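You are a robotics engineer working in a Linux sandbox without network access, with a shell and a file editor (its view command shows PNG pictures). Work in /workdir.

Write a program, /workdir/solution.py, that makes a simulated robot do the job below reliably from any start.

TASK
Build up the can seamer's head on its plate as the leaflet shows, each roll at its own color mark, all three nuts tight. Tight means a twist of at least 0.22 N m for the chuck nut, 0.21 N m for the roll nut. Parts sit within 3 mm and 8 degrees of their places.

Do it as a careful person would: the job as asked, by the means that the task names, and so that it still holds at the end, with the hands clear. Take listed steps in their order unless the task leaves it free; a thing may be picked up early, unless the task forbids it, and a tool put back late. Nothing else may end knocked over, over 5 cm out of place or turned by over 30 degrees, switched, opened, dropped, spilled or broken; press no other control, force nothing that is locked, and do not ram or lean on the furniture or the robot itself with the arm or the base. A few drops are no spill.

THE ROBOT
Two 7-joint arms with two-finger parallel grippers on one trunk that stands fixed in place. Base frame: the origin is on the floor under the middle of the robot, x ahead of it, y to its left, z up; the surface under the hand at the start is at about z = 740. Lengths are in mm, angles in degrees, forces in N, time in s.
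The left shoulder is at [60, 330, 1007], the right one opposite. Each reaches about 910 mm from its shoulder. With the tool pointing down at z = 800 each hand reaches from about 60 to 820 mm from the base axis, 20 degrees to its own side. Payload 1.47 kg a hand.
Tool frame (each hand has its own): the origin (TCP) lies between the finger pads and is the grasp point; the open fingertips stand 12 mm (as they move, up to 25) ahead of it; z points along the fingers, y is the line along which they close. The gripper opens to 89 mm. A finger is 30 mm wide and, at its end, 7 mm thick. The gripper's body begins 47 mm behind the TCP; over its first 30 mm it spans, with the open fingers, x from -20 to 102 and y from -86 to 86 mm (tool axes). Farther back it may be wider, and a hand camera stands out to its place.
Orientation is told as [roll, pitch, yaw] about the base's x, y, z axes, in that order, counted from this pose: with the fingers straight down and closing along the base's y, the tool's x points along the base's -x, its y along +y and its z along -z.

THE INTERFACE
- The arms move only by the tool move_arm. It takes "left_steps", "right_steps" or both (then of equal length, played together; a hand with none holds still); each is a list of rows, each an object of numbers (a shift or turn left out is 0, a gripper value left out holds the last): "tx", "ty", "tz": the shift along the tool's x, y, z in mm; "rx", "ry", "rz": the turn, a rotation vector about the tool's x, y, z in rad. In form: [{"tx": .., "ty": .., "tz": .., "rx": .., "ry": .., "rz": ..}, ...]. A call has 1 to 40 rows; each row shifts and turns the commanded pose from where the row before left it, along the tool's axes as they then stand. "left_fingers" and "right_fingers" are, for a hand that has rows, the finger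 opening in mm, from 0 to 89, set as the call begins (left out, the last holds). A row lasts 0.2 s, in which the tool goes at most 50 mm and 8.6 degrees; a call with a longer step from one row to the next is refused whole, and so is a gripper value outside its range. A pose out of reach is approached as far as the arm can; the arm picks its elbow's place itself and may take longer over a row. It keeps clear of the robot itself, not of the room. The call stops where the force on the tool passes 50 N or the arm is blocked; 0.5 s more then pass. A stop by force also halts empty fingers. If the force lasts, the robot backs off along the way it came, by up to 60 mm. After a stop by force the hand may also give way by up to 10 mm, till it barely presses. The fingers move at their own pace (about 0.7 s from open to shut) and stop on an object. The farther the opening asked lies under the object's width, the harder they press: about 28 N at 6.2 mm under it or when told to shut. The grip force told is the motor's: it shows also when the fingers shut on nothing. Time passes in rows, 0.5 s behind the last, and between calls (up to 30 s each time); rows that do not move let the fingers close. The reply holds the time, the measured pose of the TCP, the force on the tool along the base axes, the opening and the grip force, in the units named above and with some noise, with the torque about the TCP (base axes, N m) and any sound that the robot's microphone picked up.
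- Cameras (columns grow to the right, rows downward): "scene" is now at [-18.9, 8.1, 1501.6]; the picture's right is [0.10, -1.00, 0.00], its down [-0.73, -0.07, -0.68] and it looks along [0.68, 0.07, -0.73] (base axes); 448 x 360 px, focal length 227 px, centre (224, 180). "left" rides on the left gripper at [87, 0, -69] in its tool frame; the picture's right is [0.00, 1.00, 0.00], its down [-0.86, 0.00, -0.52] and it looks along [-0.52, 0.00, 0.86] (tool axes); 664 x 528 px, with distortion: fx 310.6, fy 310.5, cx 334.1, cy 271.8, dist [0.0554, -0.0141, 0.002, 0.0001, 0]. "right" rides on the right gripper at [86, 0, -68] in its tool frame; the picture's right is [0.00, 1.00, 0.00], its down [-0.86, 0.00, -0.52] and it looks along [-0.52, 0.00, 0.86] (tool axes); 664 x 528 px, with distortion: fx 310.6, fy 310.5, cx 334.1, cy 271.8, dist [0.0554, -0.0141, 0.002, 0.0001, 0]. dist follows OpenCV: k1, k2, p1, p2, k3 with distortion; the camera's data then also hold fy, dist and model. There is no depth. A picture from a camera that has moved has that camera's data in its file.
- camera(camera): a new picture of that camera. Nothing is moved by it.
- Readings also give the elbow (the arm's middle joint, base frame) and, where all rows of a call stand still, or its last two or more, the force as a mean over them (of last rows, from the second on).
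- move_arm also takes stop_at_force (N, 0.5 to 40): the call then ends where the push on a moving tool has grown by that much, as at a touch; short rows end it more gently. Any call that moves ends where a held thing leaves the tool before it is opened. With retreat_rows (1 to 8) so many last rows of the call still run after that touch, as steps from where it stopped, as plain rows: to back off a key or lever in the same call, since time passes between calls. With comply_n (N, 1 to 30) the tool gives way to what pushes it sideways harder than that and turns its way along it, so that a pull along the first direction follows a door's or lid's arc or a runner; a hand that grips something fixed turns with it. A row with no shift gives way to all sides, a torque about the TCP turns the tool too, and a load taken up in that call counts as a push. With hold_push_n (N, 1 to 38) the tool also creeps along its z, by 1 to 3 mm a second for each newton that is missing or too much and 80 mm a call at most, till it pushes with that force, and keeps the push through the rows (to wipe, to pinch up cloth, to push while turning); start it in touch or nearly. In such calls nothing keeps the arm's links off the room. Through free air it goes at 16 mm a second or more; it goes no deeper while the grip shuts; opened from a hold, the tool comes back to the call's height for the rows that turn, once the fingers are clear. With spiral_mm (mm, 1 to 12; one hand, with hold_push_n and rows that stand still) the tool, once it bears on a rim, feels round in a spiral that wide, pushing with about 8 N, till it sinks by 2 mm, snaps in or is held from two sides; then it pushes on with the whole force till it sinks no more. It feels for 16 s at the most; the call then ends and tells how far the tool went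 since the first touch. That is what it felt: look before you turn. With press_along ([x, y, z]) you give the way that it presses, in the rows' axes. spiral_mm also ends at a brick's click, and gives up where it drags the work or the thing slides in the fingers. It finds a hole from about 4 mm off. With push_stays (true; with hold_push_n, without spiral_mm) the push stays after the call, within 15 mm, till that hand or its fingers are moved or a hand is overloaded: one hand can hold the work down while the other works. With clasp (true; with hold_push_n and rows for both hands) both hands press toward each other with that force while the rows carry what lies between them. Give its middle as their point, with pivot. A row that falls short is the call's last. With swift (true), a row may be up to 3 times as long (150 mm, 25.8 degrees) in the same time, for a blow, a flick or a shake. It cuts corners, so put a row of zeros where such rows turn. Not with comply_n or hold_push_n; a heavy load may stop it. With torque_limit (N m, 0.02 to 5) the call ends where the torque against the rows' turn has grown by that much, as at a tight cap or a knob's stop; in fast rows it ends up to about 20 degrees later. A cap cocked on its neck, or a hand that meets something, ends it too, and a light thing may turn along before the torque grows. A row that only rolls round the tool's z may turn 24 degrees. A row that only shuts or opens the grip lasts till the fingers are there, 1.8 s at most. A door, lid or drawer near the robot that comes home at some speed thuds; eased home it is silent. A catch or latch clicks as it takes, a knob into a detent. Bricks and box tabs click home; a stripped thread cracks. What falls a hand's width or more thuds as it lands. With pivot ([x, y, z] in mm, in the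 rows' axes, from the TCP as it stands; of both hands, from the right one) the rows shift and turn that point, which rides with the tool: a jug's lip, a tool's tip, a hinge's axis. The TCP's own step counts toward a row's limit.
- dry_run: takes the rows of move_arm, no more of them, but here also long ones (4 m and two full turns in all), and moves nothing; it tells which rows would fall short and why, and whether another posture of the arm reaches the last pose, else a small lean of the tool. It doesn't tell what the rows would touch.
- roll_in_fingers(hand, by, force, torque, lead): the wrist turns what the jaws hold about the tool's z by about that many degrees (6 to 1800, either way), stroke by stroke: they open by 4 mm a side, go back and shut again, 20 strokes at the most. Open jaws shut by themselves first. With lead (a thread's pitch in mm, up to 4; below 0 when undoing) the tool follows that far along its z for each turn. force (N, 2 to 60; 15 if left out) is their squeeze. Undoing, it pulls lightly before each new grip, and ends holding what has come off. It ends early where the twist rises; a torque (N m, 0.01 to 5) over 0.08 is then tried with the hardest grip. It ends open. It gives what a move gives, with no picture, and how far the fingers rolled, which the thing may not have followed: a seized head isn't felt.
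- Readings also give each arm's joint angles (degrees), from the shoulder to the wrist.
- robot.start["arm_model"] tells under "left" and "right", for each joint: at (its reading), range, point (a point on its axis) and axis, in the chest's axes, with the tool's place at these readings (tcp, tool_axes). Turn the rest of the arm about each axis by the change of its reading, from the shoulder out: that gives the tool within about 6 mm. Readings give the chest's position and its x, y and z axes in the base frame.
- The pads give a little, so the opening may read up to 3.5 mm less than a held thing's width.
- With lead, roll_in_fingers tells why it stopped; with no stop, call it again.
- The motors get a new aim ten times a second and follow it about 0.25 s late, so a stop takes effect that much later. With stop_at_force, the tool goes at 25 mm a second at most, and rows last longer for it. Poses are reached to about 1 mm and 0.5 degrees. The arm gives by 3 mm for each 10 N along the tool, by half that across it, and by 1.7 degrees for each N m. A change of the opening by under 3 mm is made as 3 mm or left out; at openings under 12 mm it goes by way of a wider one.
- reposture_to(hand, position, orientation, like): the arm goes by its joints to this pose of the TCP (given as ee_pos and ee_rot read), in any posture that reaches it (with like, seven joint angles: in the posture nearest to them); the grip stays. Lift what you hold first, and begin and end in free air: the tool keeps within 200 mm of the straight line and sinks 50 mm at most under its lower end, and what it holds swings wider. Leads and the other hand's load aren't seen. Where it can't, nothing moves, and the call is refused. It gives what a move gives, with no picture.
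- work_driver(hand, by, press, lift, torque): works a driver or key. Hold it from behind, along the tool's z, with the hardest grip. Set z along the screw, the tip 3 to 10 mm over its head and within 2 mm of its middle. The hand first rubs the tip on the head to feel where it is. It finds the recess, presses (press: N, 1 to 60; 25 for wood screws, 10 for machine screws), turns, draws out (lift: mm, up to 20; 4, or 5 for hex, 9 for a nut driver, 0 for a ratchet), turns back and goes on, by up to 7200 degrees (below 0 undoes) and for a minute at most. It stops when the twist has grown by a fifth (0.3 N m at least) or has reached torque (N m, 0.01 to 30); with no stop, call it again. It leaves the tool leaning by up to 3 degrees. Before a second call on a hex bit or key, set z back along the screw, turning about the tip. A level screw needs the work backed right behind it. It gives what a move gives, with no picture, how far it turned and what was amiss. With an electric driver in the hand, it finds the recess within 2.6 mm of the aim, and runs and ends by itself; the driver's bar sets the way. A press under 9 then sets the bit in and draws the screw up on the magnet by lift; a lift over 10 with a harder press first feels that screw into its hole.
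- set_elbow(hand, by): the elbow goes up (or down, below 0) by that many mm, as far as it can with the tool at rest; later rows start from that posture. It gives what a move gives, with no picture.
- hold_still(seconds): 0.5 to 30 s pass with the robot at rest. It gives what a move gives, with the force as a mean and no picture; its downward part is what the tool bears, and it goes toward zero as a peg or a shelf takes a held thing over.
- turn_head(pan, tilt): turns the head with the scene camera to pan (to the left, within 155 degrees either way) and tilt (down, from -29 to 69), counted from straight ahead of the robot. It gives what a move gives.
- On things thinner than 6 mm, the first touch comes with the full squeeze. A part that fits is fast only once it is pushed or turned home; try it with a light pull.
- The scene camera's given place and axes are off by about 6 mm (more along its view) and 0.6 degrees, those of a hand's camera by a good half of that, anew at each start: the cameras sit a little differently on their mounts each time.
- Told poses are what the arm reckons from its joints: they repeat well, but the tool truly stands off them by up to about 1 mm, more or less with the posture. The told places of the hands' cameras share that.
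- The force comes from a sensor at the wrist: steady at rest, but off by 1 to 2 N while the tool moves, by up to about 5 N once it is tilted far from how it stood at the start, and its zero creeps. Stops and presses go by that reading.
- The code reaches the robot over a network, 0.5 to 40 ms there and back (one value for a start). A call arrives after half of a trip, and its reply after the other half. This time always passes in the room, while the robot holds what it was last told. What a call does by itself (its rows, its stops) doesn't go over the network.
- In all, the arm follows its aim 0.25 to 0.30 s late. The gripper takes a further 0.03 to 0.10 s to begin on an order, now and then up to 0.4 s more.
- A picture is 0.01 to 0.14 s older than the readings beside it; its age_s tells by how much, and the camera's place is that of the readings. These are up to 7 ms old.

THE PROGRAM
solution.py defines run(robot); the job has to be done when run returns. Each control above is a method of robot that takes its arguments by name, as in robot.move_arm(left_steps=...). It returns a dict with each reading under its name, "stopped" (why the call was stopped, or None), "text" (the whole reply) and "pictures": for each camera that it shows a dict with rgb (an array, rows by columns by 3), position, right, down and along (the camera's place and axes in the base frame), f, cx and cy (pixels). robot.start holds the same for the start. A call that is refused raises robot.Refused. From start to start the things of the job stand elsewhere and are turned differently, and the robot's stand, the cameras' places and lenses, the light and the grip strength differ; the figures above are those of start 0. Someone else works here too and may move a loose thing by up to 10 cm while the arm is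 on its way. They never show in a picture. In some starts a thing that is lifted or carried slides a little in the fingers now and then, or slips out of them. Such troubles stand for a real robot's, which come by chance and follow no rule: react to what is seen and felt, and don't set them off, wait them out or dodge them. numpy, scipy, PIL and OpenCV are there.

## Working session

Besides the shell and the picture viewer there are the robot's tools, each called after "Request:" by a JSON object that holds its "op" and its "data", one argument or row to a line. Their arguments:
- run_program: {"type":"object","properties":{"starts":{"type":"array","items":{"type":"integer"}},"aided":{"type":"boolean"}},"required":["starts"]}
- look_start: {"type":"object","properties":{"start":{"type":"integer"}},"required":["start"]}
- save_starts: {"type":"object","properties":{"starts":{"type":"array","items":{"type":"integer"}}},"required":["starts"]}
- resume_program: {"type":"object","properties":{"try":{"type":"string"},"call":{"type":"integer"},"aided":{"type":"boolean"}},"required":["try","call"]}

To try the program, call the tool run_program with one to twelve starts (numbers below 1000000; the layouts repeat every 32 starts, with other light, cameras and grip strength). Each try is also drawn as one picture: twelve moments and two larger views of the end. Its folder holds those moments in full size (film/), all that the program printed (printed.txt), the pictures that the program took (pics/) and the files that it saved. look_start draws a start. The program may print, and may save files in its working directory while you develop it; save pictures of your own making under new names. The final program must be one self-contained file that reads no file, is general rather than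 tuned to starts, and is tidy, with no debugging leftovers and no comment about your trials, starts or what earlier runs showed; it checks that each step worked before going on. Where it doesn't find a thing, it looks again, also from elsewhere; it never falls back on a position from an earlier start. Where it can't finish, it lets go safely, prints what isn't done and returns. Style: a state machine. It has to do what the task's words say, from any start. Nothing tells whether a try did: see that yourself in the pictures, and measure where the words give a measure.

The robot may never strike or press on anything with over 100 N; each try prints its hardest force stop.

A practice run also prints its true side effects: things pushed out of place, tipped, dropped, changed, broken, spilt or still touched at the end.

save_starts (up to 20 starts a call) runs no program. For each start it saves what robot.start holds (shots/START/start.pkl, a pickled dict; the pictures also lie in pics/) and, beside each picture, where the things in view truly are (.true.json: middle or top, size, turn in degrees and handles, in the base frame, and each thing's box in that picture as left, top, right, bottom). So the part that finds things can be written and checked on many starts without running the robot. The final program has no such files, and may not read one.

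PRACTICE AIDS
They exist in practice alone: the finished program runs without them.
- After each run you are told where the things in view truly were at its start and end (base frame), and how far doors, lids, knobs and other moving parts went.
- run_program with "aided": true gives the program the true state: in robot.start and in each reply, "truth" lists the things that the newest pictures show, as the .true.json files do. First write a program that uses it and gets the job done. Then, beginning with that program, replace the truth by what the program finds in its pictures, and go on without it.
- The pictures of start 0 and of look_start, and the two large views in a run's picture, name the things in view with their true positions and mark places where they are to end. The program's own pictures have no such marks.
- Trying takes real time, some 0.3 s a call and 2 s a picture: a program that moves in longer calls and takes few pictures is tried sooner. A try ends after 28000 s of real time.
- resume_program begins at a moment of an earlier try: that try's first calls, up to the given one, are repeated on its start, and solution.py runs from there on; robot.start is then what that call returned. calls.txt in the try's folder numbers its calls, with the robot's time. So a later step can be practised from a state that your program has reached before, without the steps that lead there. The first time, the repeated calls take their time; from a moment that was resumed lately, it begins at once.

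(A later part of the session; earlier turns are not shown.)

View /workdir/pics/m.png

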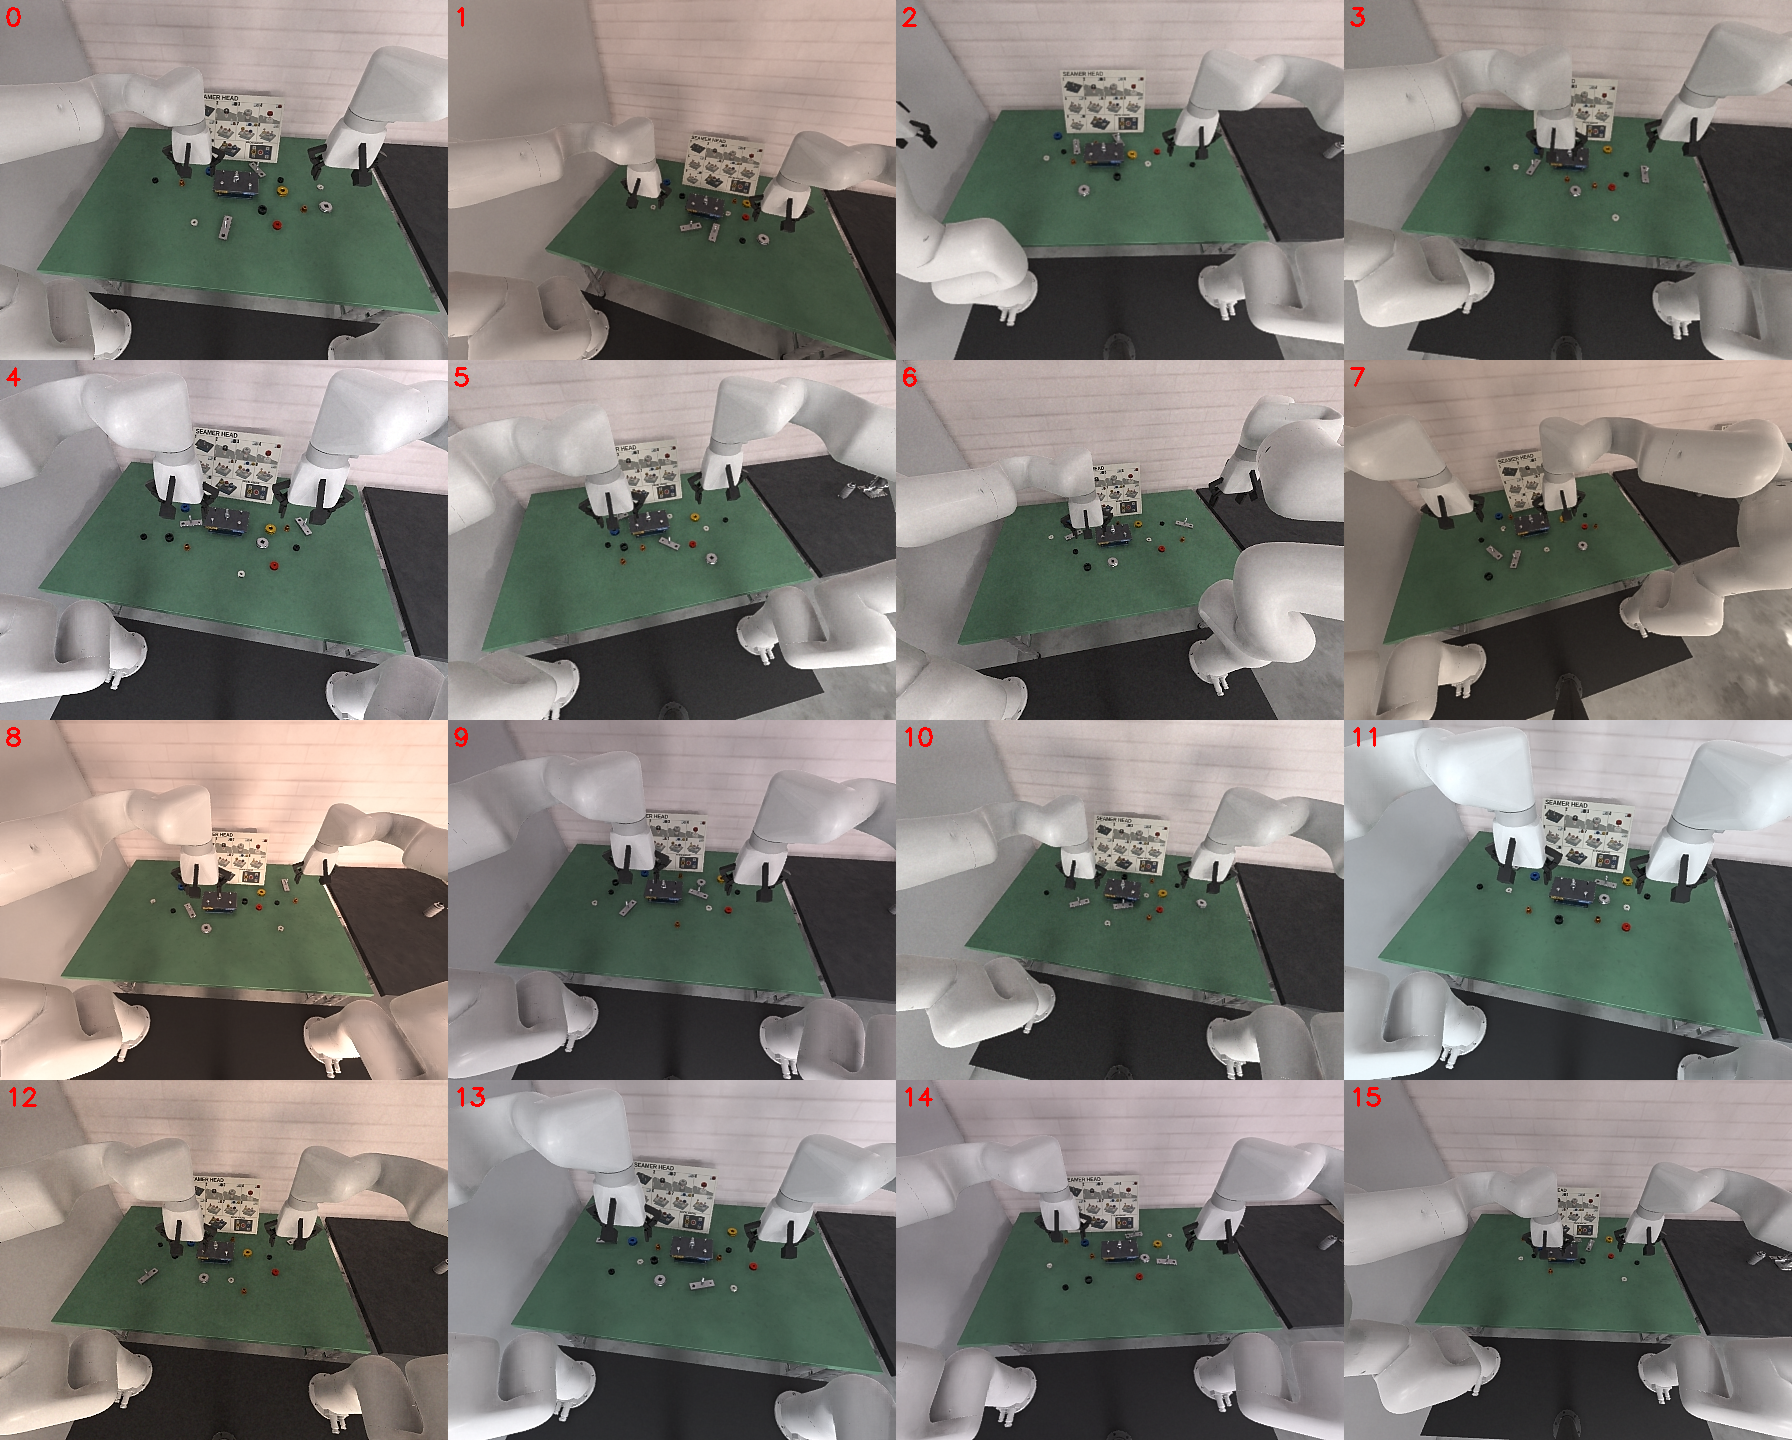

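```bash
cd /workdir; mkdir -p dev; cat > dev/base.py <<'E'
import numpy as np, cv2, pickle, json
from scipy.spatial.transform import Rotation as Rot
R0=np.diag([-1.,1,-1])
def rpy(r,p,y): return Rot.from_euler('xyz',[r,p,y],degrees=True).as_matrix()@R0
class Rig:
    def __init__(s,robot):
        s.r=robot; s.last=robot.start; s.cmd={}
        for h in('left','right'): s.sync(h)
    def sync(s,h):
        s.cmd[h]=(np.array(s.last[h+'_ee_pos'],float),rpy(*s.last[h+'_ee_rot']))
    def rows(s,h,p,R,step=45,turn=8):
        p0,Ra=s.cmd[h]; p=np.array(p,float)
        rv=Rot.from_matrix(Ra.T@R).as_rotvec()
        n=int(max(1,np.ceil(np.linalg.norm(p-p0)/step),np.ceil(np.degrees(np.linalg.norm(rv))/turn)))
        rows=[];Rc=Ra
        for i in range(n):
            d=Rc.T@(p-p0)/n
            rows.append(dict(tx=d[0],ty=d[1],tz=d[2],rx=rv[0]/n,ry=rv[1]/n,rz=rv[2]/n))
            Rc=Rc@Rot.from_rotvec(rv/n).as_matrix()
        return [{k:float(v) for k,v in r.items()} for r in rows]
    def go(s,h,p,R=None,fingers=None,step=45,turn=8,still=0,**kw):
        if R is None: R=s.cmd[h][1]
        rows=s.rows(h,p,R,step,turn)+[{'tx':0}]*still
        for i in range(0,len(rows),40):
            a={h+'_steps':rows[i:i+40]}
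            if fingers is not None: a[h+'_fingers']=fingers
            s.last=s.r.move_arm(**a,**kw)
            if s.last['stopped']: break
        s.cmd[h]=(np.array(p,float),R)
        if s.last['stopped']: s.sync(h)
        s.show(h,'go %s'%np.round(p,1))
        return s.last
    def show(s,h,tag=''):
        l=s.last
        print(tag,h,'t',l['clock'],l[h+'_ee_pos'],l[h+'_ee_rot'],'F',l[h+'_wrist_force'],'T',l[h+'_wrist_torque'],'w',l[h+'_gripper_width'],l[h+'_grasp_force'],'J',l[h+'_joint angles'],'STOP' if l['stopped'] else '',l['stopped'] or '', list(l.get('pictures',{})))
    def pic(s,c):
        r=s.r.camera(camera=c)
        return r['pictures'][c]
E
cat dev/base.py > solution.py; cat >> solution.py <<'E'
def run(robot):
    g=Rig(robot)
    print({k:v for k,v in robot.start.items() if k not in('pictures','arm_model','text')})
    r=g.go('left',[520,20,1000],rpy(0,0,0)); print(r['text'])
    g.pic('left')
    g.go('left',[600,20,920],rpy(0,0,0)); g.pic('left')
    g.go('left',[640,20,900],rpy(0,20,0)); g.pic('left')
    g.go('left',[560,20,900],rpy(0,-20,0)); g.pic('left')
    g.go('left',[500,20,850],rpy(0,-40,0)); g.pic('left')
    g.go('left',[600,20,960],rpy(0,-45,0)); g.pic('left')
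    g.go('left',[720,20,930],rpy(0,-45,0)); g.pic('left')
    g.go('left',[750,80,930],rpy(0,-50,0)); g.pic('left')
    g.go('left',[750,-50,930],rpy(0,-50,0)); g.pic('left')
    g.go('left',[750,-50,870],rpy(0,-50,0)); g.pic('left')
    g.go('left',[750,80,870],rpy(0,-50,0)); g.pic('left')
    g.go('left',[600,80,1000],rpy(0,0,0))
    r=robot.camera(camera='scene'); print(r['text'], list(r))
E
```

```text
(no output)
```

Request:
{"op": "run_program", "data": {
  "starts": [0],
  "aided": true
}}

```text
start 0: the program ran to its end; ended at 21 s after 24 calls; force stops 0; side effects: none; picture: runs/003_start0/film.png
truly, at the start (base frame, mm): chuck spacer middle [524.0, -104.0, 749.0], turned 45.0 degrees; seaming chuck middle [564.0, -362.0, 748.0], turned 4.0 degrees; roll arm middle [429.0, 36.0, 770.0], turned -98.0 degrees; bronze bushing middle [636.0, 250.0, 751.0], turned -24.0 degrees; gold seaming roll middle [630.0, -192.0, 748.0], turned -147.0 degrees; thrust collar middle [441.0, 159.0, 744.0], turned 124.0 degrees; roll arm middle [750.0, -83.0, 770.0], turned -55.0 degrees; bronze bushing middle [545.0, -272.0, 751.0], turned -47.0 degrees; blue seaming roll middle [721.0, 134.0, 748.0], turned 19.0 degrees; thrust collar middle [675.0, -362.0, 744.0], turned -97.0 degrees; chuck nut middle [459.0, -159.0, 748.0], turned -26.0 degrees; roll nut middle [639.0, 373.0, 747.0], turned -62.0 degrees; roll nut middle [699.0, -190.0, 747.0], turned -44.0 degrees
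truly, at the end (base frame, mm): chuck spacer middle [524.0, -104.0, 749.0], turned 45.0 degrees; seaming chuck middle [564.0, -362.0, 748.0], turned 4.0 degrees; roll arm middle [429.0, 36.0, 770.0], turned -98.0 degrees; bronze bushing middle [636.0, 250.0, 751.0], turned -24.0 degrees; gold seaming roll middle [630.0, -192.0, 748.0], turned -147.0 degrees; thrust collar middle [441.0, 159.0, 744.0], turned 124.0 degrees; roll arm middle [750.0, -83.0, 770.0], turned -55.0 degrees; bronze bushing middle [545.0, -272.0, 751.0], turned -47.0 degrees; blue seaming roll middle [721.0, 134.0, 748.0], turned 19.0 degrees; thrust collar middle [675.0, -362.0, 744.0], turned -97.0 degrees; chuck nut middle [459.0, -159.0, 748.0], turned -26.0 degrees; roll nut middle [639.0, 373.0, 747.0], turned -62.0 degrees; roll nut middle [699.0, -190.0, 747.0], turned -44.0 degrees; leaflet middle [913.0, 29.0, 873.0], turned -90.0 degrees
-149.9]
left_elbow: [156.0, 239.0, 1273.9]
right_ee_pos: [397.4, -237.0, 1098.2]
right_ee_rot: [-0.1, -0.1, 0.0]
right_wrist_force: [0.0, 0.0, 0.0]
right_wrist_torque: [0.0, 0.0, 0.0]
right_gripper_width: 88.7
right_grasp_force: 0.1
right_joint angles: [77.2, -37.9, -42.2, 117.7, -24.5, 92.1, -139.3]
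right_elbow: [60.9, -483.0, 1262.0]
left joints allow a turn about the tool's z of: [20.0, -350.0]
chest position: [0.1, -0.1, 1007.0]
chest axes: [[1.0, -0.0001, 0.0], [0.0001, 1.0, 0.0], [0.0, 0.0, 1.0]]
head pan, tilt: [5.6, 47.2]
go [600  20 920] left t 3.4 [599.6, 18.6, 921.2] [0.0, 0.0, 0.0] F [-0.1, -0.2, 0.2] T [0.04, 0.0, 0.0] w 88.7 0.1 J [44.9, 33.9, -20.6, 79.8, 12.2, 68.6, -157.0]   []
go [640  20 900] left t 4.6 [628.4, 19.2, 905.2] [-0.1, 14.5, -0.1] F [0.3, 0.1, -0.2] T [-0.02, 0.03, 0.0] w 88.7 0.0 J [30.1, 62.2, -14.3, 30.7, 18.4, 101.3, -156.8]   []
go [560  20 900] left t 7.3 [548.9, 19.3, 897.6] [-0.1, -25.5, 0.1] F [0.2, -0.2, 0.0] T [0.02, 0.03, 0.01] w 88.7 0.0 J [68.4, 16.4, -34.3, 119.9, -13.0, 26.3, -132.5]   []
go [500  20 850] left t 8.7 [494.1, 19.1, 842.1] [-0.2, -45.4, 0.3] F [0.0, -0.2, 0.4] T [0.01, 0.04, 0.01] w 88.7 0.0 J [108.4, 37.1, -73.6, 135.9, -54.0, -3.0, -75.5]   []
go [600  20 960] left t 10.9 [582.4, 19.2, 960.6] [0.2, -50.3, 0.0] F [-0.4, 0.3, 0.2] T [-0.05, -0.01, -0.03] w 88.7 0.1 J [96.3, 21.2, -67.7, 122.8, -53.1, 10.9, -93.0]   []
go [720  20 930] left t 12.2 [705.1, 19.7, 941.1] [0.2, -50.2, 0.0] F [-0.1, -0.1, 0.4] T [0.0, 0.03, 0.01] w 88.7 0.0 J [59.5, 34.6, -39.1, 101.3, -36.5, 8.3, -111.4]   []
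go [750  80 930] left t 13.4 [734.8, 79.6, 944.4] [0.2, -55.4, -0.1] F [0.1, 0.1, 0.2] T [-0.01, 0.04, 0.01] w 88.7 0.1 J [59.1, 38.5, -48.6, 103.5, -41.1, -3.9, -106.7]   []
go [750 -50 930] left t 14.6 [735.8, -49.9, 945.0] [0.3, -55.4, 0.0] F [0.0, 0.0, 0.5] T [0.0, 0.03, 0.02] w 88.7 0.0 J [60.4, 46.4, -39.5, 85.2, -32.4, 12.5, -108.3]   []
go [750 -50 870] left t 15.7 [739.9, -50.6, 885.0] [0.1, -55.5, 0.0] F [0.1, -0.2, 0.6] T [-0.01, 0.08, 0.02] w 88.7 0.0 J [60.6, 54.2, -41.9, 84.1, -33.2, 7.4, -102.0]   []
go [750  80 870] left t 17.7 [741.2, 78.5, 884.7] [0.1, -55.4, -0.1] F [-0.2, -0.2, 0.0] T [0.0, -0.01, 0.03] w 88.7 0.0 J [60.1, 49.6, -52.6, 101.5, -40.1, -10.7, -99.4]   []
go [ 600   80 1000] left t 20.5 [579.7, 80.4, 999.7] [-0.1, -5.5, 0.1] F [0.3, -0.2, -0.1] T [0.02, 0.03, 0.0] w 88.7 0.1 J [26.4, 15.7, 0.1, 92.9, -2.6, 66.4, -152.5]   []
taken ['stopped', 'text', 'taken', 'truth', 'pictures']
```

```bash
cd /workdir; ls runs/003_start0 runs/003_start0/pics runs/003_start0/film; cat runs/003_start0/calls.txt | cut -c1-200; head -c 3000 runs/003_start0/printed.txt
```

```text
runs/003_start0:
calls.txt
film
film.png
pics
printed.txt
solution.py

runs/003_start0/film:
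00_0s.png
01_0s.png
02_7s.png
03_7s.png
04_13s.png
05_13s.png
06_20s.png
07_20s.png
08_21s.png
09_21s.png
10_21s.png
11_21s.png

runs/003_start0/pics:
000_left.json
000_left.png
000_right.json
000_right.png
000_scene.json
000_scene.png
002_left.json
002_left.png
004_left.json
004_left.png
006_left.json
006_left.png
009_left.json
009_left.png
011_left.json
011_left.png
013_left.json
013_left.png
015_left.json
015_left.png
018_left.json
018_left.png
020_left.json
020_left.png
022_left.json
022_left.png
024_left.json
024_left.png
027_scene.json
027_scene.png
1 1.4 s move_arm
2 1.4 s camera
3 3.4 s move_arm
4 3.4 s camera
5 4.6 s move_arm
6 4.7 s camera
7 7.3 s move_arm
8 7.3 s camera
9 8.7 s move_arm
10 8.7 s camera
11 10.9 s move_arm
12 10.9 s camera
13 12.2 s move_arm
14 12.3 s camera
15 13.4 s move_arm
16 13.4 s camera
17 14.6 s move_arm
18 14.7 s camera
19 15.7 s move_arm
20 15.7 s camera
21 17.7 s move_arm
22 17.7 s camera
23 20.5 s move_arm
24 20.5 s camera
{'stopped': None, 'clock': 0.0, 'left_ee_pos': [444.3, 129.0, 1031.5], 'left_ee_rot': [0.1, 0.0, 0.0], 'left_wrist_force': [0.0, 0.0, 0.0], 'left_wrist_torque': [0.0, 0.0, 0.0], 'left_gripper_width': 88.7, 'left_grasp_force': 0.2, 'left_joint angles': [52.2, -9.5, -22.7, 115.7, -3.8, 73.2, -149.2], 'left_elbow': [75.8, 343.2, 1304.0], 'right_ee_pos': [397.4, -237.0, 1098.2], 'right_ee_rot': [0.0, -0.1, 0.0], 'right_wrist_force': [0.0, 0.0, 0.0], 'right_wrist_torque': [0.0, 0.0, 0.0], 'right_gripper_width': 88.7, 'right_grasp_force': 0.0, 'right_joint angles': [77.2, -37.9, -42.2, 117.7, -24.4, 92.1, -139.3], 'right_elbow': [60.9, -483.0, 1262.0], 'chest position': [0.1, -0.1, 1007.0], 'chest axes': [[1.0, -0.0002, 0.0], [0.0002, 1.0, 0.0], [0.0, 0.0, 1.0]], 'head pan, tilt': [5.6, 47.2], 'truth': [{'name': 'chuck spacer',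 'centre': [524.0, -104.0, 749.0], 'size': [36.0, 36.0, 19.0], 'yaw': 45.0, 'tilt': 0, 'foot_top_z': [740.0, 759.0]}, {'name': 'seaming chuck', 'centre': [564.0, -362.0, 748.0], 'size': [52.0, 52.0, 17.0], 'yaw': 4.0, 'tilt': 0, 'foot_top_z': [740.0, 757.0]}, {'name': 'roll arm', 'centre': [429.0, 36.0, 770.0], 'size': [30.0, 100.0, 60.0], 'yaw': -98.0, 'tilt': 0, 'foot_top_z': [740.0, 800.0]}, {'name': 'bronze bushing', 'centre': [636.0, 250.0, 751.0], 'size': [26.0, 26.0, 23.0], 'yaw': -24.0, 'tilt': 0, 'foot_top_z': [740.0, 763.0]}, {'name': 'gold seaming roll', 'centre': [630.0, -192.0, 748.0], 'size': [46.0, 46.0, 17.0], 'yaw': -147.0, 'tilt': 0, 'foot_top_z': [740.0, 757.0]}, {'name': 'thrust collar', 'centre': [441.0, 159.0, 744.0], 'size': [27.0, 27.0, 8.0], 'yaw': 124.0, 'tilt': 0, 'foot_top_z': [740.0, 748.0]}, {'name': 'roll arm', 'centre': [750.0, -83.0, 770.0], 'size': [30.0, 100.0, 60.0], 'yaw': -55.0, 'tilt': 0, 'foot_top_z': [740.0, 800.0]}, {'name': 'bronze bushing', 'centre': [545.0, -272.0, 751.0], 'size': [26.0, 26.0, 23.0], 'yaw': -47.0, 'tilt': 0, 'foot_top_z': [740.0, 763.0]}, {'name': 'blue seaming roll', 'centre': [721.0, 134.0, 748.0], 'size': [46.0, 46.0, 17.0], 'yaw': 19.0, 'tilt': 0, 'foot_top_z': [740.0, 757.0]}, {'name': 'thrust collar', 'centre': [675.0, -362.0, 744.0], 'size': [27.0, 27.0, 8.0], 'yaw': -97.0, 'tilt': 0, 'foot_top_z': [740.0, 748.0]}, {'name': 'chuck nut', 'centre': [459.0, -159.0, 748.0], 'size': [34.0, 34.0, 16.0], 'yaw': -26.0, 'tilt': 0, 'foot_top_z': [740.0, 756.0]}, {'name': 'roll nut', 'centre': [639.0, 373.0, 747.0], 'size': [28.0, 28.0, 14.0], 'yaw': -62.0, 'tilt': 0, 'foot_top_z': [740.0, 754.0]}, {'name': 'roll nut', 'centre': [699.0, -190.0, 747.0], 'size': [28.0, 28.0, 14.0], 'yaw': -44.0, 'tilt': 0, 'foot_top_z':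 [740.0, 754.0]}]}
go [ 520   20 1000] left t 1.4 [520.1, 19.8, 1000.5] [0.2, 0.1, 0.0] F [0.1, 0.0, 0.8] T [0.0, 0.01, 0.0] w 88.7 0.1 J [51.4, 16.6, -20.3, 91.5, 5.9, 73.2, -149.9]   []
clock: 1.4
left_ee_pos: [520.1, 19.8, 1000.5]
left_ee_rot: [0.2, 0.1, 0.0]
left_wrist_force: [0.1, 0.0, 0.8]
left_wrist_torque: [0.0, 0.01, 0.0]
left_gripper_width: 88.7
left
```

View /workdir/runs/003_start0/film.png

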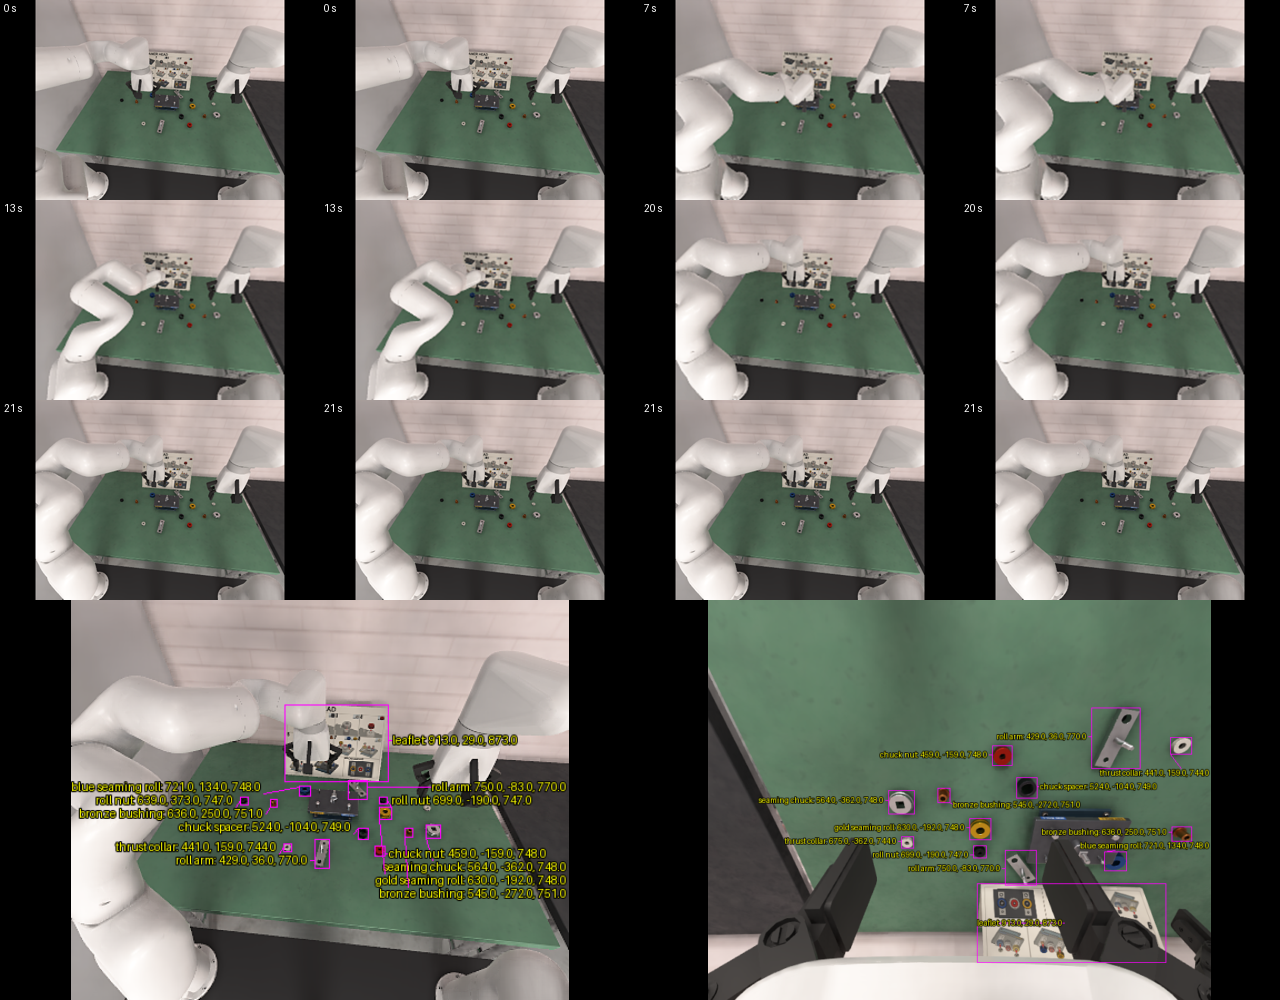

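```bash
cd /workdir; cat > dev/tile.py <<'E'
import sys, cv2, numpy as np
out=sys.argv[1]; cols=int(sys.argv[2]); sc=float(sys.argv[3]); fs=sys.argv[4:]
ims=[]
for f in fs:
    im=cv2.imread(f)
    if 'scene' not in f and 'film' not in f: im=im[::-1,::-1].copy()
    im=cv2.resize(im,(int(664*sc),int(528*sc)),interpolation=cv2.INTER_CUBIC if sc>1 else cv2.INTER_AREA)
    cv2.putText(im,f.split('/')[-1],(5,18),0,0.6,(0,0,255),2); ims.append(im)
while len(ims)%cols: ims.append(ims[0]*0)
cv2.imwrite(out,np.vstack([np.hstack(ims[i:i+cols]) for i in range(0,len(ims),cols)]))
E
cd runs/003_start0/pics; python3 ../../../dev/tile.py /workdir/pics/a.png 2 1.4 015_left.png 018_left.png 020_left.png 022_left.png;  python3 ../../../dev/tile.py /workdir/pics/b.png 2 1.4 002_left.png 004_left.png 009_left.png 011_left.png
```

```text
(no output)
```

View /workdir/pics/a.png

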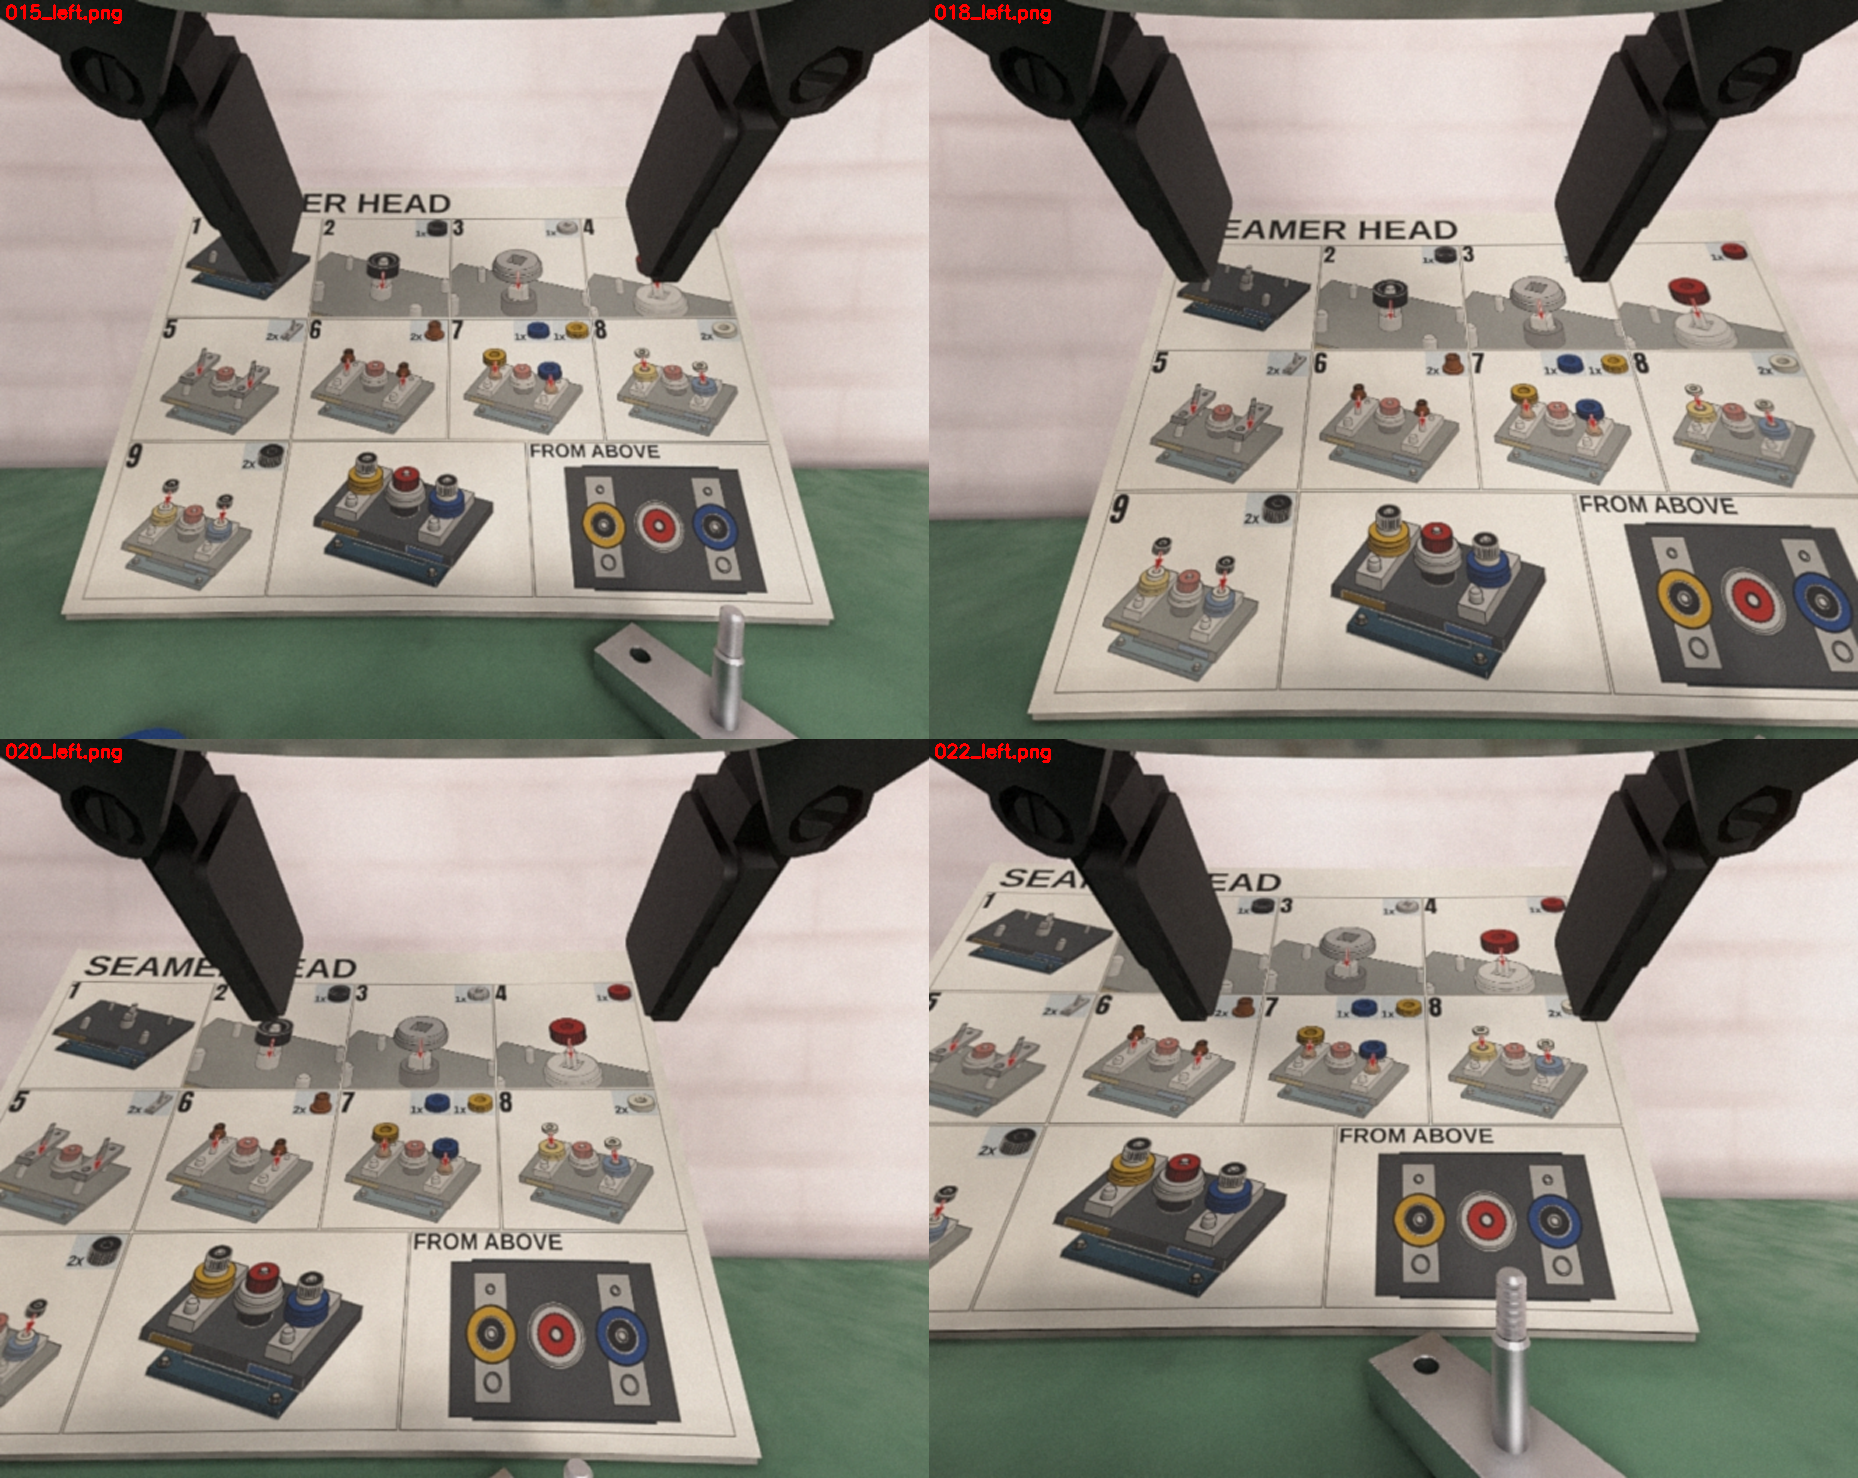

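View /workdir/pics/b.png

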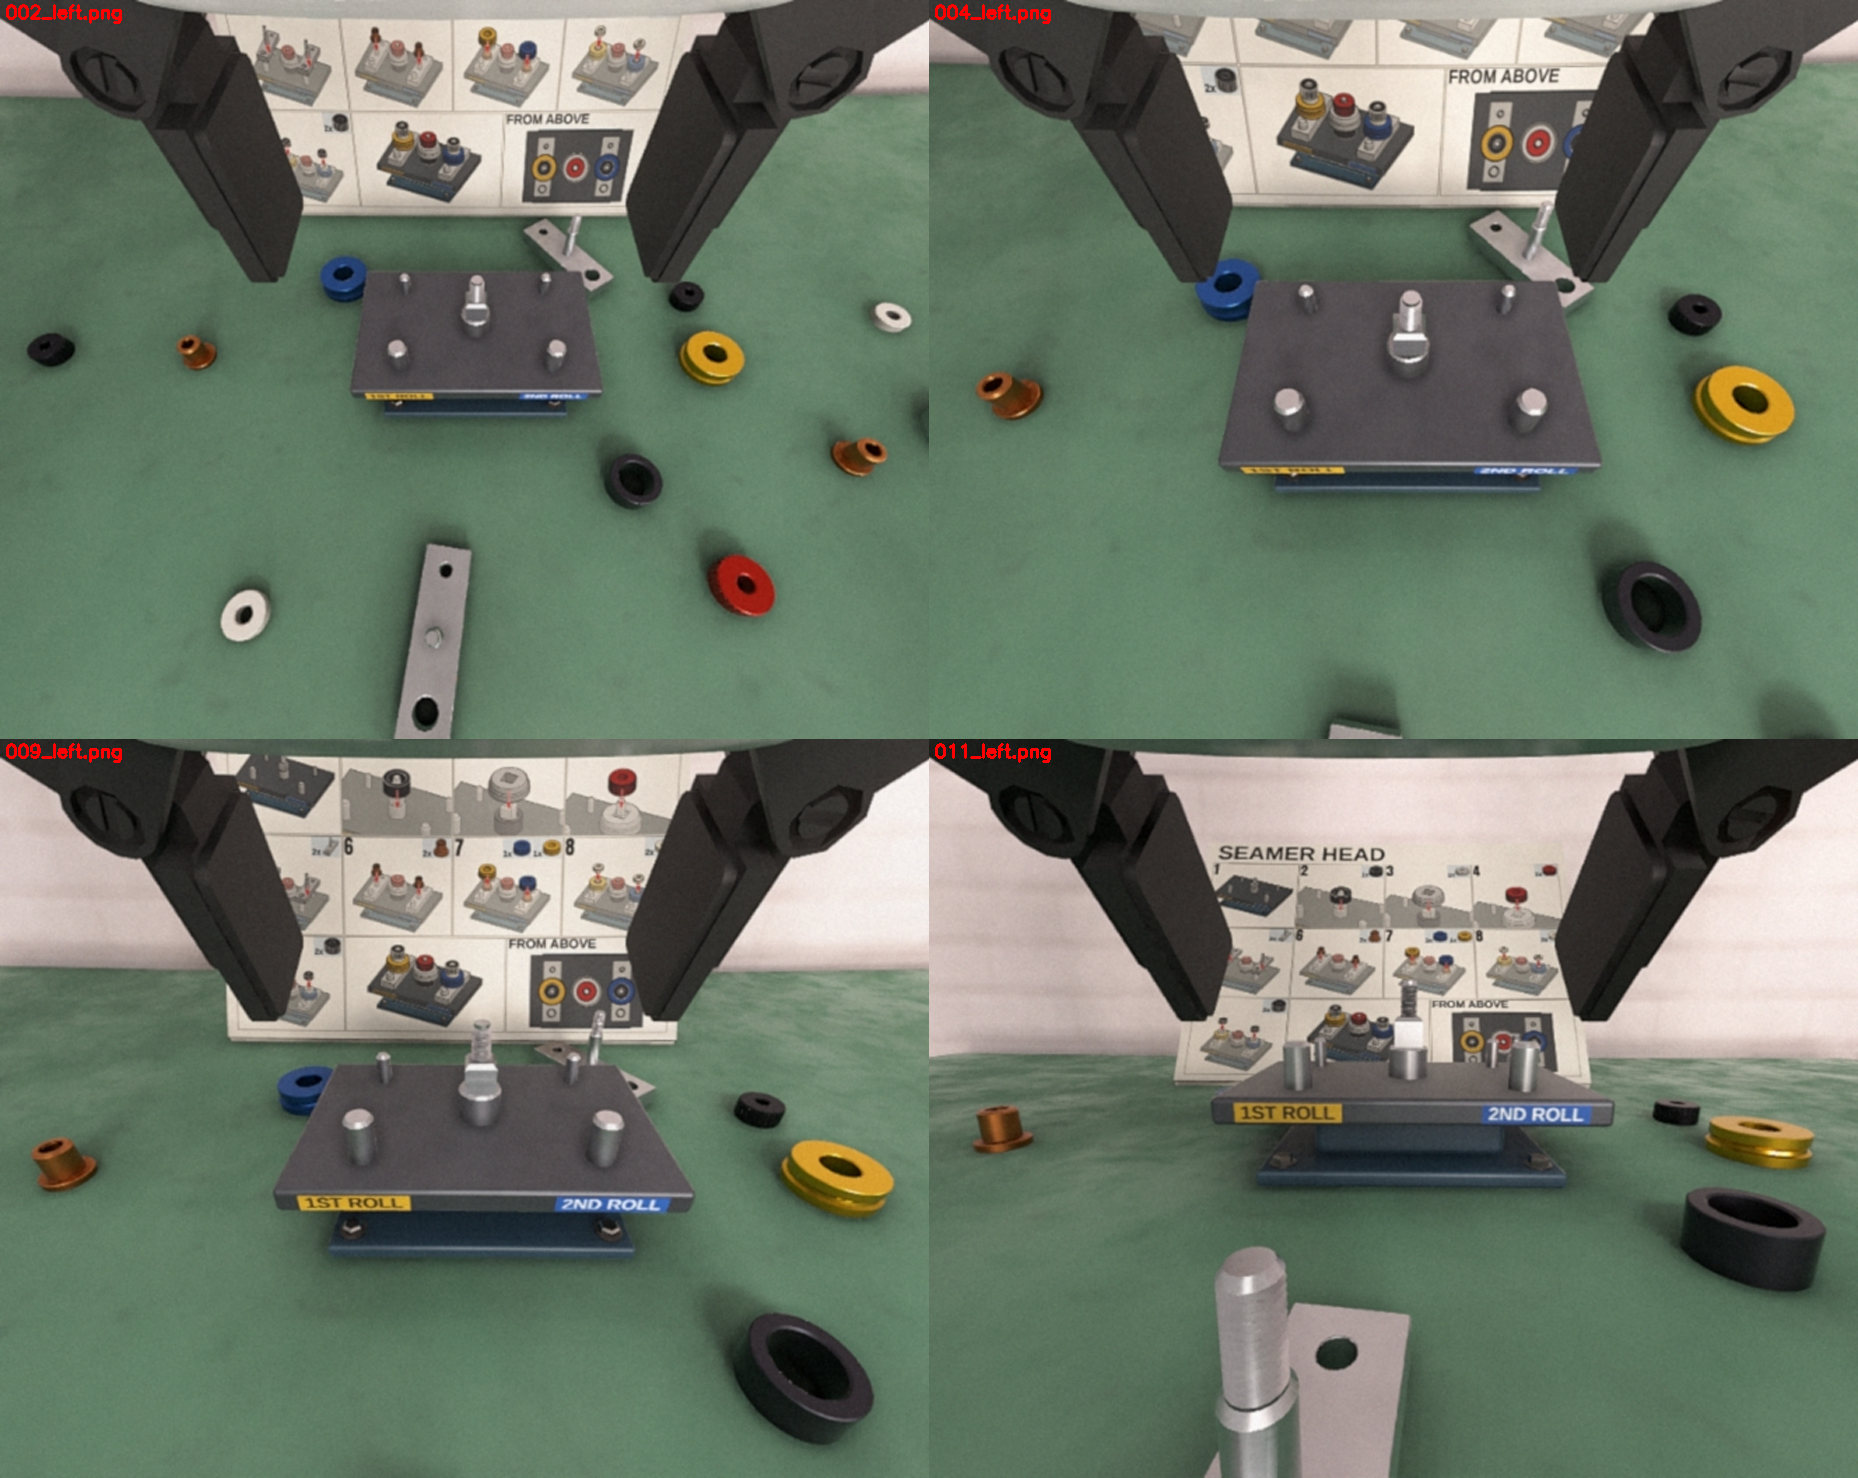

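```bash
cd /workdir; python3 - <<'E'
import pickle
for i in range(6):
    s=pickle.load(open(f'shots/{i}/start.pkl','rb'))
    for c in ('left','right','scene'):
        p=s['pictures'][c]; print(i,c,p['f'],p.get('fy'),p['cx'],p['cy'],p.get('dist'),p['rgb'].shape,p.get('model'))
    print(s['left_joint angles'],s['right_joint angles'])
E
cat > dev/base.py <<'E'
import numpy as np, cv2, pickle, json, time
from scipy.spatial.transform import Rotation as Rot
R0=np.diag([-1.,1,-1])
def rpy(r,p,y): return Rot.from_euler('xyz',[r,p,y],degrees=True).as_matrix()@R0
class Rig:
    def __init__(s,robot):
        s.r=robot; s.last=robot.start
    def pose(s,h):
        return (np.array(s.last[h+'_ee_pos'],float),rpy(*s.last[h+'_ee_rot']))
    def rows(s,h,p,R,step=45,turn=8):
        p0,Ra=s.pose(h); p=np.array(p,float)
        rv=Rot.from_matrix(Ra.T@R).as_rotvec()
        n=int(max(1,np.ceil(np.linalg.norm(p-p0)/step),np.ceil(np.degrees(np.linalg.norm(rv))/turn)))
        rows=[];Rc=Ra
        for i in range(n):
            d=Rc.T@(p-p0)/n
            rows.append(dict(tx=d[0],ty=d[1],tz=d[2],rx=rv[0]/n,ry=rv[1]/n,rz=rv[2]/n))
            Rc=Rc@Rot.from_rotvec(rv/n).as_matrix()
        return [{k:float(v) for k,v in r.items()} for r in rows]
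    def go(s,h,p,R=None,fingers=None,step=45,turn=8,still=2,**kw):
        if R is None: R=s.pose(h)[1]
        rows=s.rows(h,p,R,step,turn)+[{'tx':0}]*still
        for i in range(0,len(rows),40):
            a={h+'_steps':rows[i:i+40]}
            if fingers is not None: a[h+'_fingers']=fingers
            s.last=s.r.move_arm(**a,**kw)
            if s.last['stopped']: break
        s.show(h,'go %s'%np.round(p,1))
        return s.last
    def show(s,h,tag=''):
        l=s.last
        print(tag,h,'t',l['clock'],l[h+'_ee_pos'],l[h+'_ee_rot'],'F',l[h+'_wrist_force'],'T',l[h+'_wrist_torque'],'w',l[h+'_gripper_width'],l[h+'_grasp_force'],'J',l[h+'_joint angles'],'STOP' if l['stopped'] else '',l['stopped'] or '')
    def pic(s,c):
        r=s.r.camera(camera=c)
        return r['pictures'][c]
    def aim(s,h,target,dist,elev,az,off=8):
        # camera looks at target from elevation elev, heading az
        R=rpy(0,-(90-elev-31+off),az)
        d=np.array([np.cos(np.radians(elev))*np.cos(np.radians(az)),np.cos(np.radians(elev))*np.sin(np.radians(az)),-np.sin(np.radians(elev))])
        c=np.array(target)-d*dist
        p=c-R@np.array([87,0,-69.])
        return p,R
E
cat dev/base.py > solution.py; cat >> solution.py <<'E'
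def run(robot):
    g=Rig(robot)
    t0=time.time()
    r=robot.dry_run(left_steps=[{'tx':-400,'tz':250}]); print(r)
    r=robot.dry_run(left_steps=[{'tx':-100,'tz':50}]); print(r)
    g.go('right',[350,-400,1050])
    C=[598,22,810]
    g.go('left',[500,20,980],rpy(0,0,0))
    for d,e,a in [(200,85,0),(200,70,0),(190,55,0),(190,35,0),(200,75,45),(200,60,45),(200,75,90),(210,60,90),(220,75,135),(220,75,180),(220,75,225),(200,65,270),(200,55,310),(200,75,310)]:
        p,R=g.aim('left',C,d,e,a,15)
        p[2]=max(p[2],885)
        g.go('left',p,R); g.go('left',p,R); g.pic('left')
    for a in (230,120,0): g.go('left',[450,150,950],rpy(0,0,a))
    for T,h in [((441,159,744),'left'),((636,250,751),'left'),((639,373,747),'left'),((429,36,770),'left'),((459,-159,748),'right'),((524,-104,748),'right'),((630,-192,748),'right'),((564,-362,748),'right')]:
        if h=='right' and T[0]==459: g.go('left',[400,350,1000],rpy(0,0,0))
        T=np.array(T,float)
        g.go(h,T+[-20,0,150],rpy(0,0,0))
        for d,e,a in [(135,90,0),(140,55,0),(150,30,0)]:
            p,R=g.aim(h,T,d+(40 if T[2]>760 else 0),e,a,20 if e<80 else 28)
            p[2]=max(p[2],T[2]+45+(20 if T[2]>760 else 0))
            g.go(h,p,R); g.pic(h)
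        g.go(h,T+[-20,0,150],rpy(0,0,0))
    print(time.time()-t0)
E
```

```text
0 left 310.6 310.5 334.1 271.8 [ 0.0554 -0.0141  0.002   0.0001  0.    ] (528, 664, 3) radial
0 right 310.6 310.5 334.1 271.8 [ 0.0554 -0.0141  0.002   0.0001  0.    ] (528, 664, 3) radial
0 scene 227.0 None 224.0 180.0 None (360, 448, 3) None
[52.2, -9.5, -22.7, 115.7, -3.8, 73.2, -149.2] [77.2, -37.9, -42.2, 117.7, -24.4, 92.1, -139.3]
1 left 310.6 310.5 334.1 271.8 [ 0.0554 -0.0141  0.002   0.0001  0.    ] (528, 664, 3) radial
1 right 310.6 310.5 334.1 271.8 [ 0.0554 -0.0141  0.002   0.0001  0.    ] (528, 664, 3) radial
1 scene 189.3 None 224.0 180.0 None (360, 448, 3) None
[36.0, -27.0, -17.0, 129.3, -7.8, 76.9, -157.4] [82.9, -21.9, -49.8, 118.6, -17.1, 76.6, -140.7]
2 left 310.6 310.5 334.1 271.8 [ 0.0554 -0.0141  0.002   0.0001  0.    ] (528, 664, 3) radial
2 right 310.6 310.5 334.1 271.8 [ 0.0554 -0.0141  0.002   0.0001  0.    ] (528, 664, 3) radial
2 scene 199.9 None 224.0 180.0 None (360, 448, 3) None
[-13.1, 8.3, -27.9, 99.0, 3.9, 73.6, 138.2] [78.6, -36.3, -47.5, 127.4, -26.4, 80.1, -137.6]
3 left 310.6 310.5 334.1 271.8 [ 0.0554 -0.0141  0.002   0.0001  0.    ] (528, 664, 3) radial
3 right 310.6 310.5 334.1 271.8 [ 0.0554 -0.0141  0.002   0.0001  0.    ] (528, 664, 3) radial
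3 scene 198.7 None 224.0 180.0 None (360, 448, 3) None
[46.8, -13.3, -7.7, 115.2, -1.8, 77.9, -140.4] [77.5, -37.5, -42.0, 116.3, -24.1, 93.0, -139.4]
4 left 310.6 310.5 334.1 271.8 [ 0.0554 -0.0141  0.002   0.0001  0.    ] (528, 664, 3) radial
4 right 310.6 310.5 334.1 271.8 [ 0.0554 -0.0141  0.002   0.0001  0.    ] (528, 664, 3) radial
4 scene 223.7 None 224.0 180.0 None (360, 448, 3) None
[62.4, -31.7, -24.1, 120.0, -12.4, 89.4, -138.3] [55.4, -18.8, -16.8, 110.0, -5.3, 88.0, -140.3]
5 left 310.6 310.5 334.1 271.8 [ 0.0554 -0.0141  0.002   0.0001  0.    ] (528, 664, 3) radial
5 right 310.6 310.5 334.1 271.8 [ 0.0554 -0.0141  0.002   0.0001  0.    ] (528, 664, 3) radial
5 scene 197.1 None 224.0 180.0 None (360, 448, 3) None
[34.2, -10.1, 5.2, 109.1, 1.0, 80.8, -140.9] [77.7, -37.1, -42.2, 116.3, -24.0, 92.7, -139.5]
```

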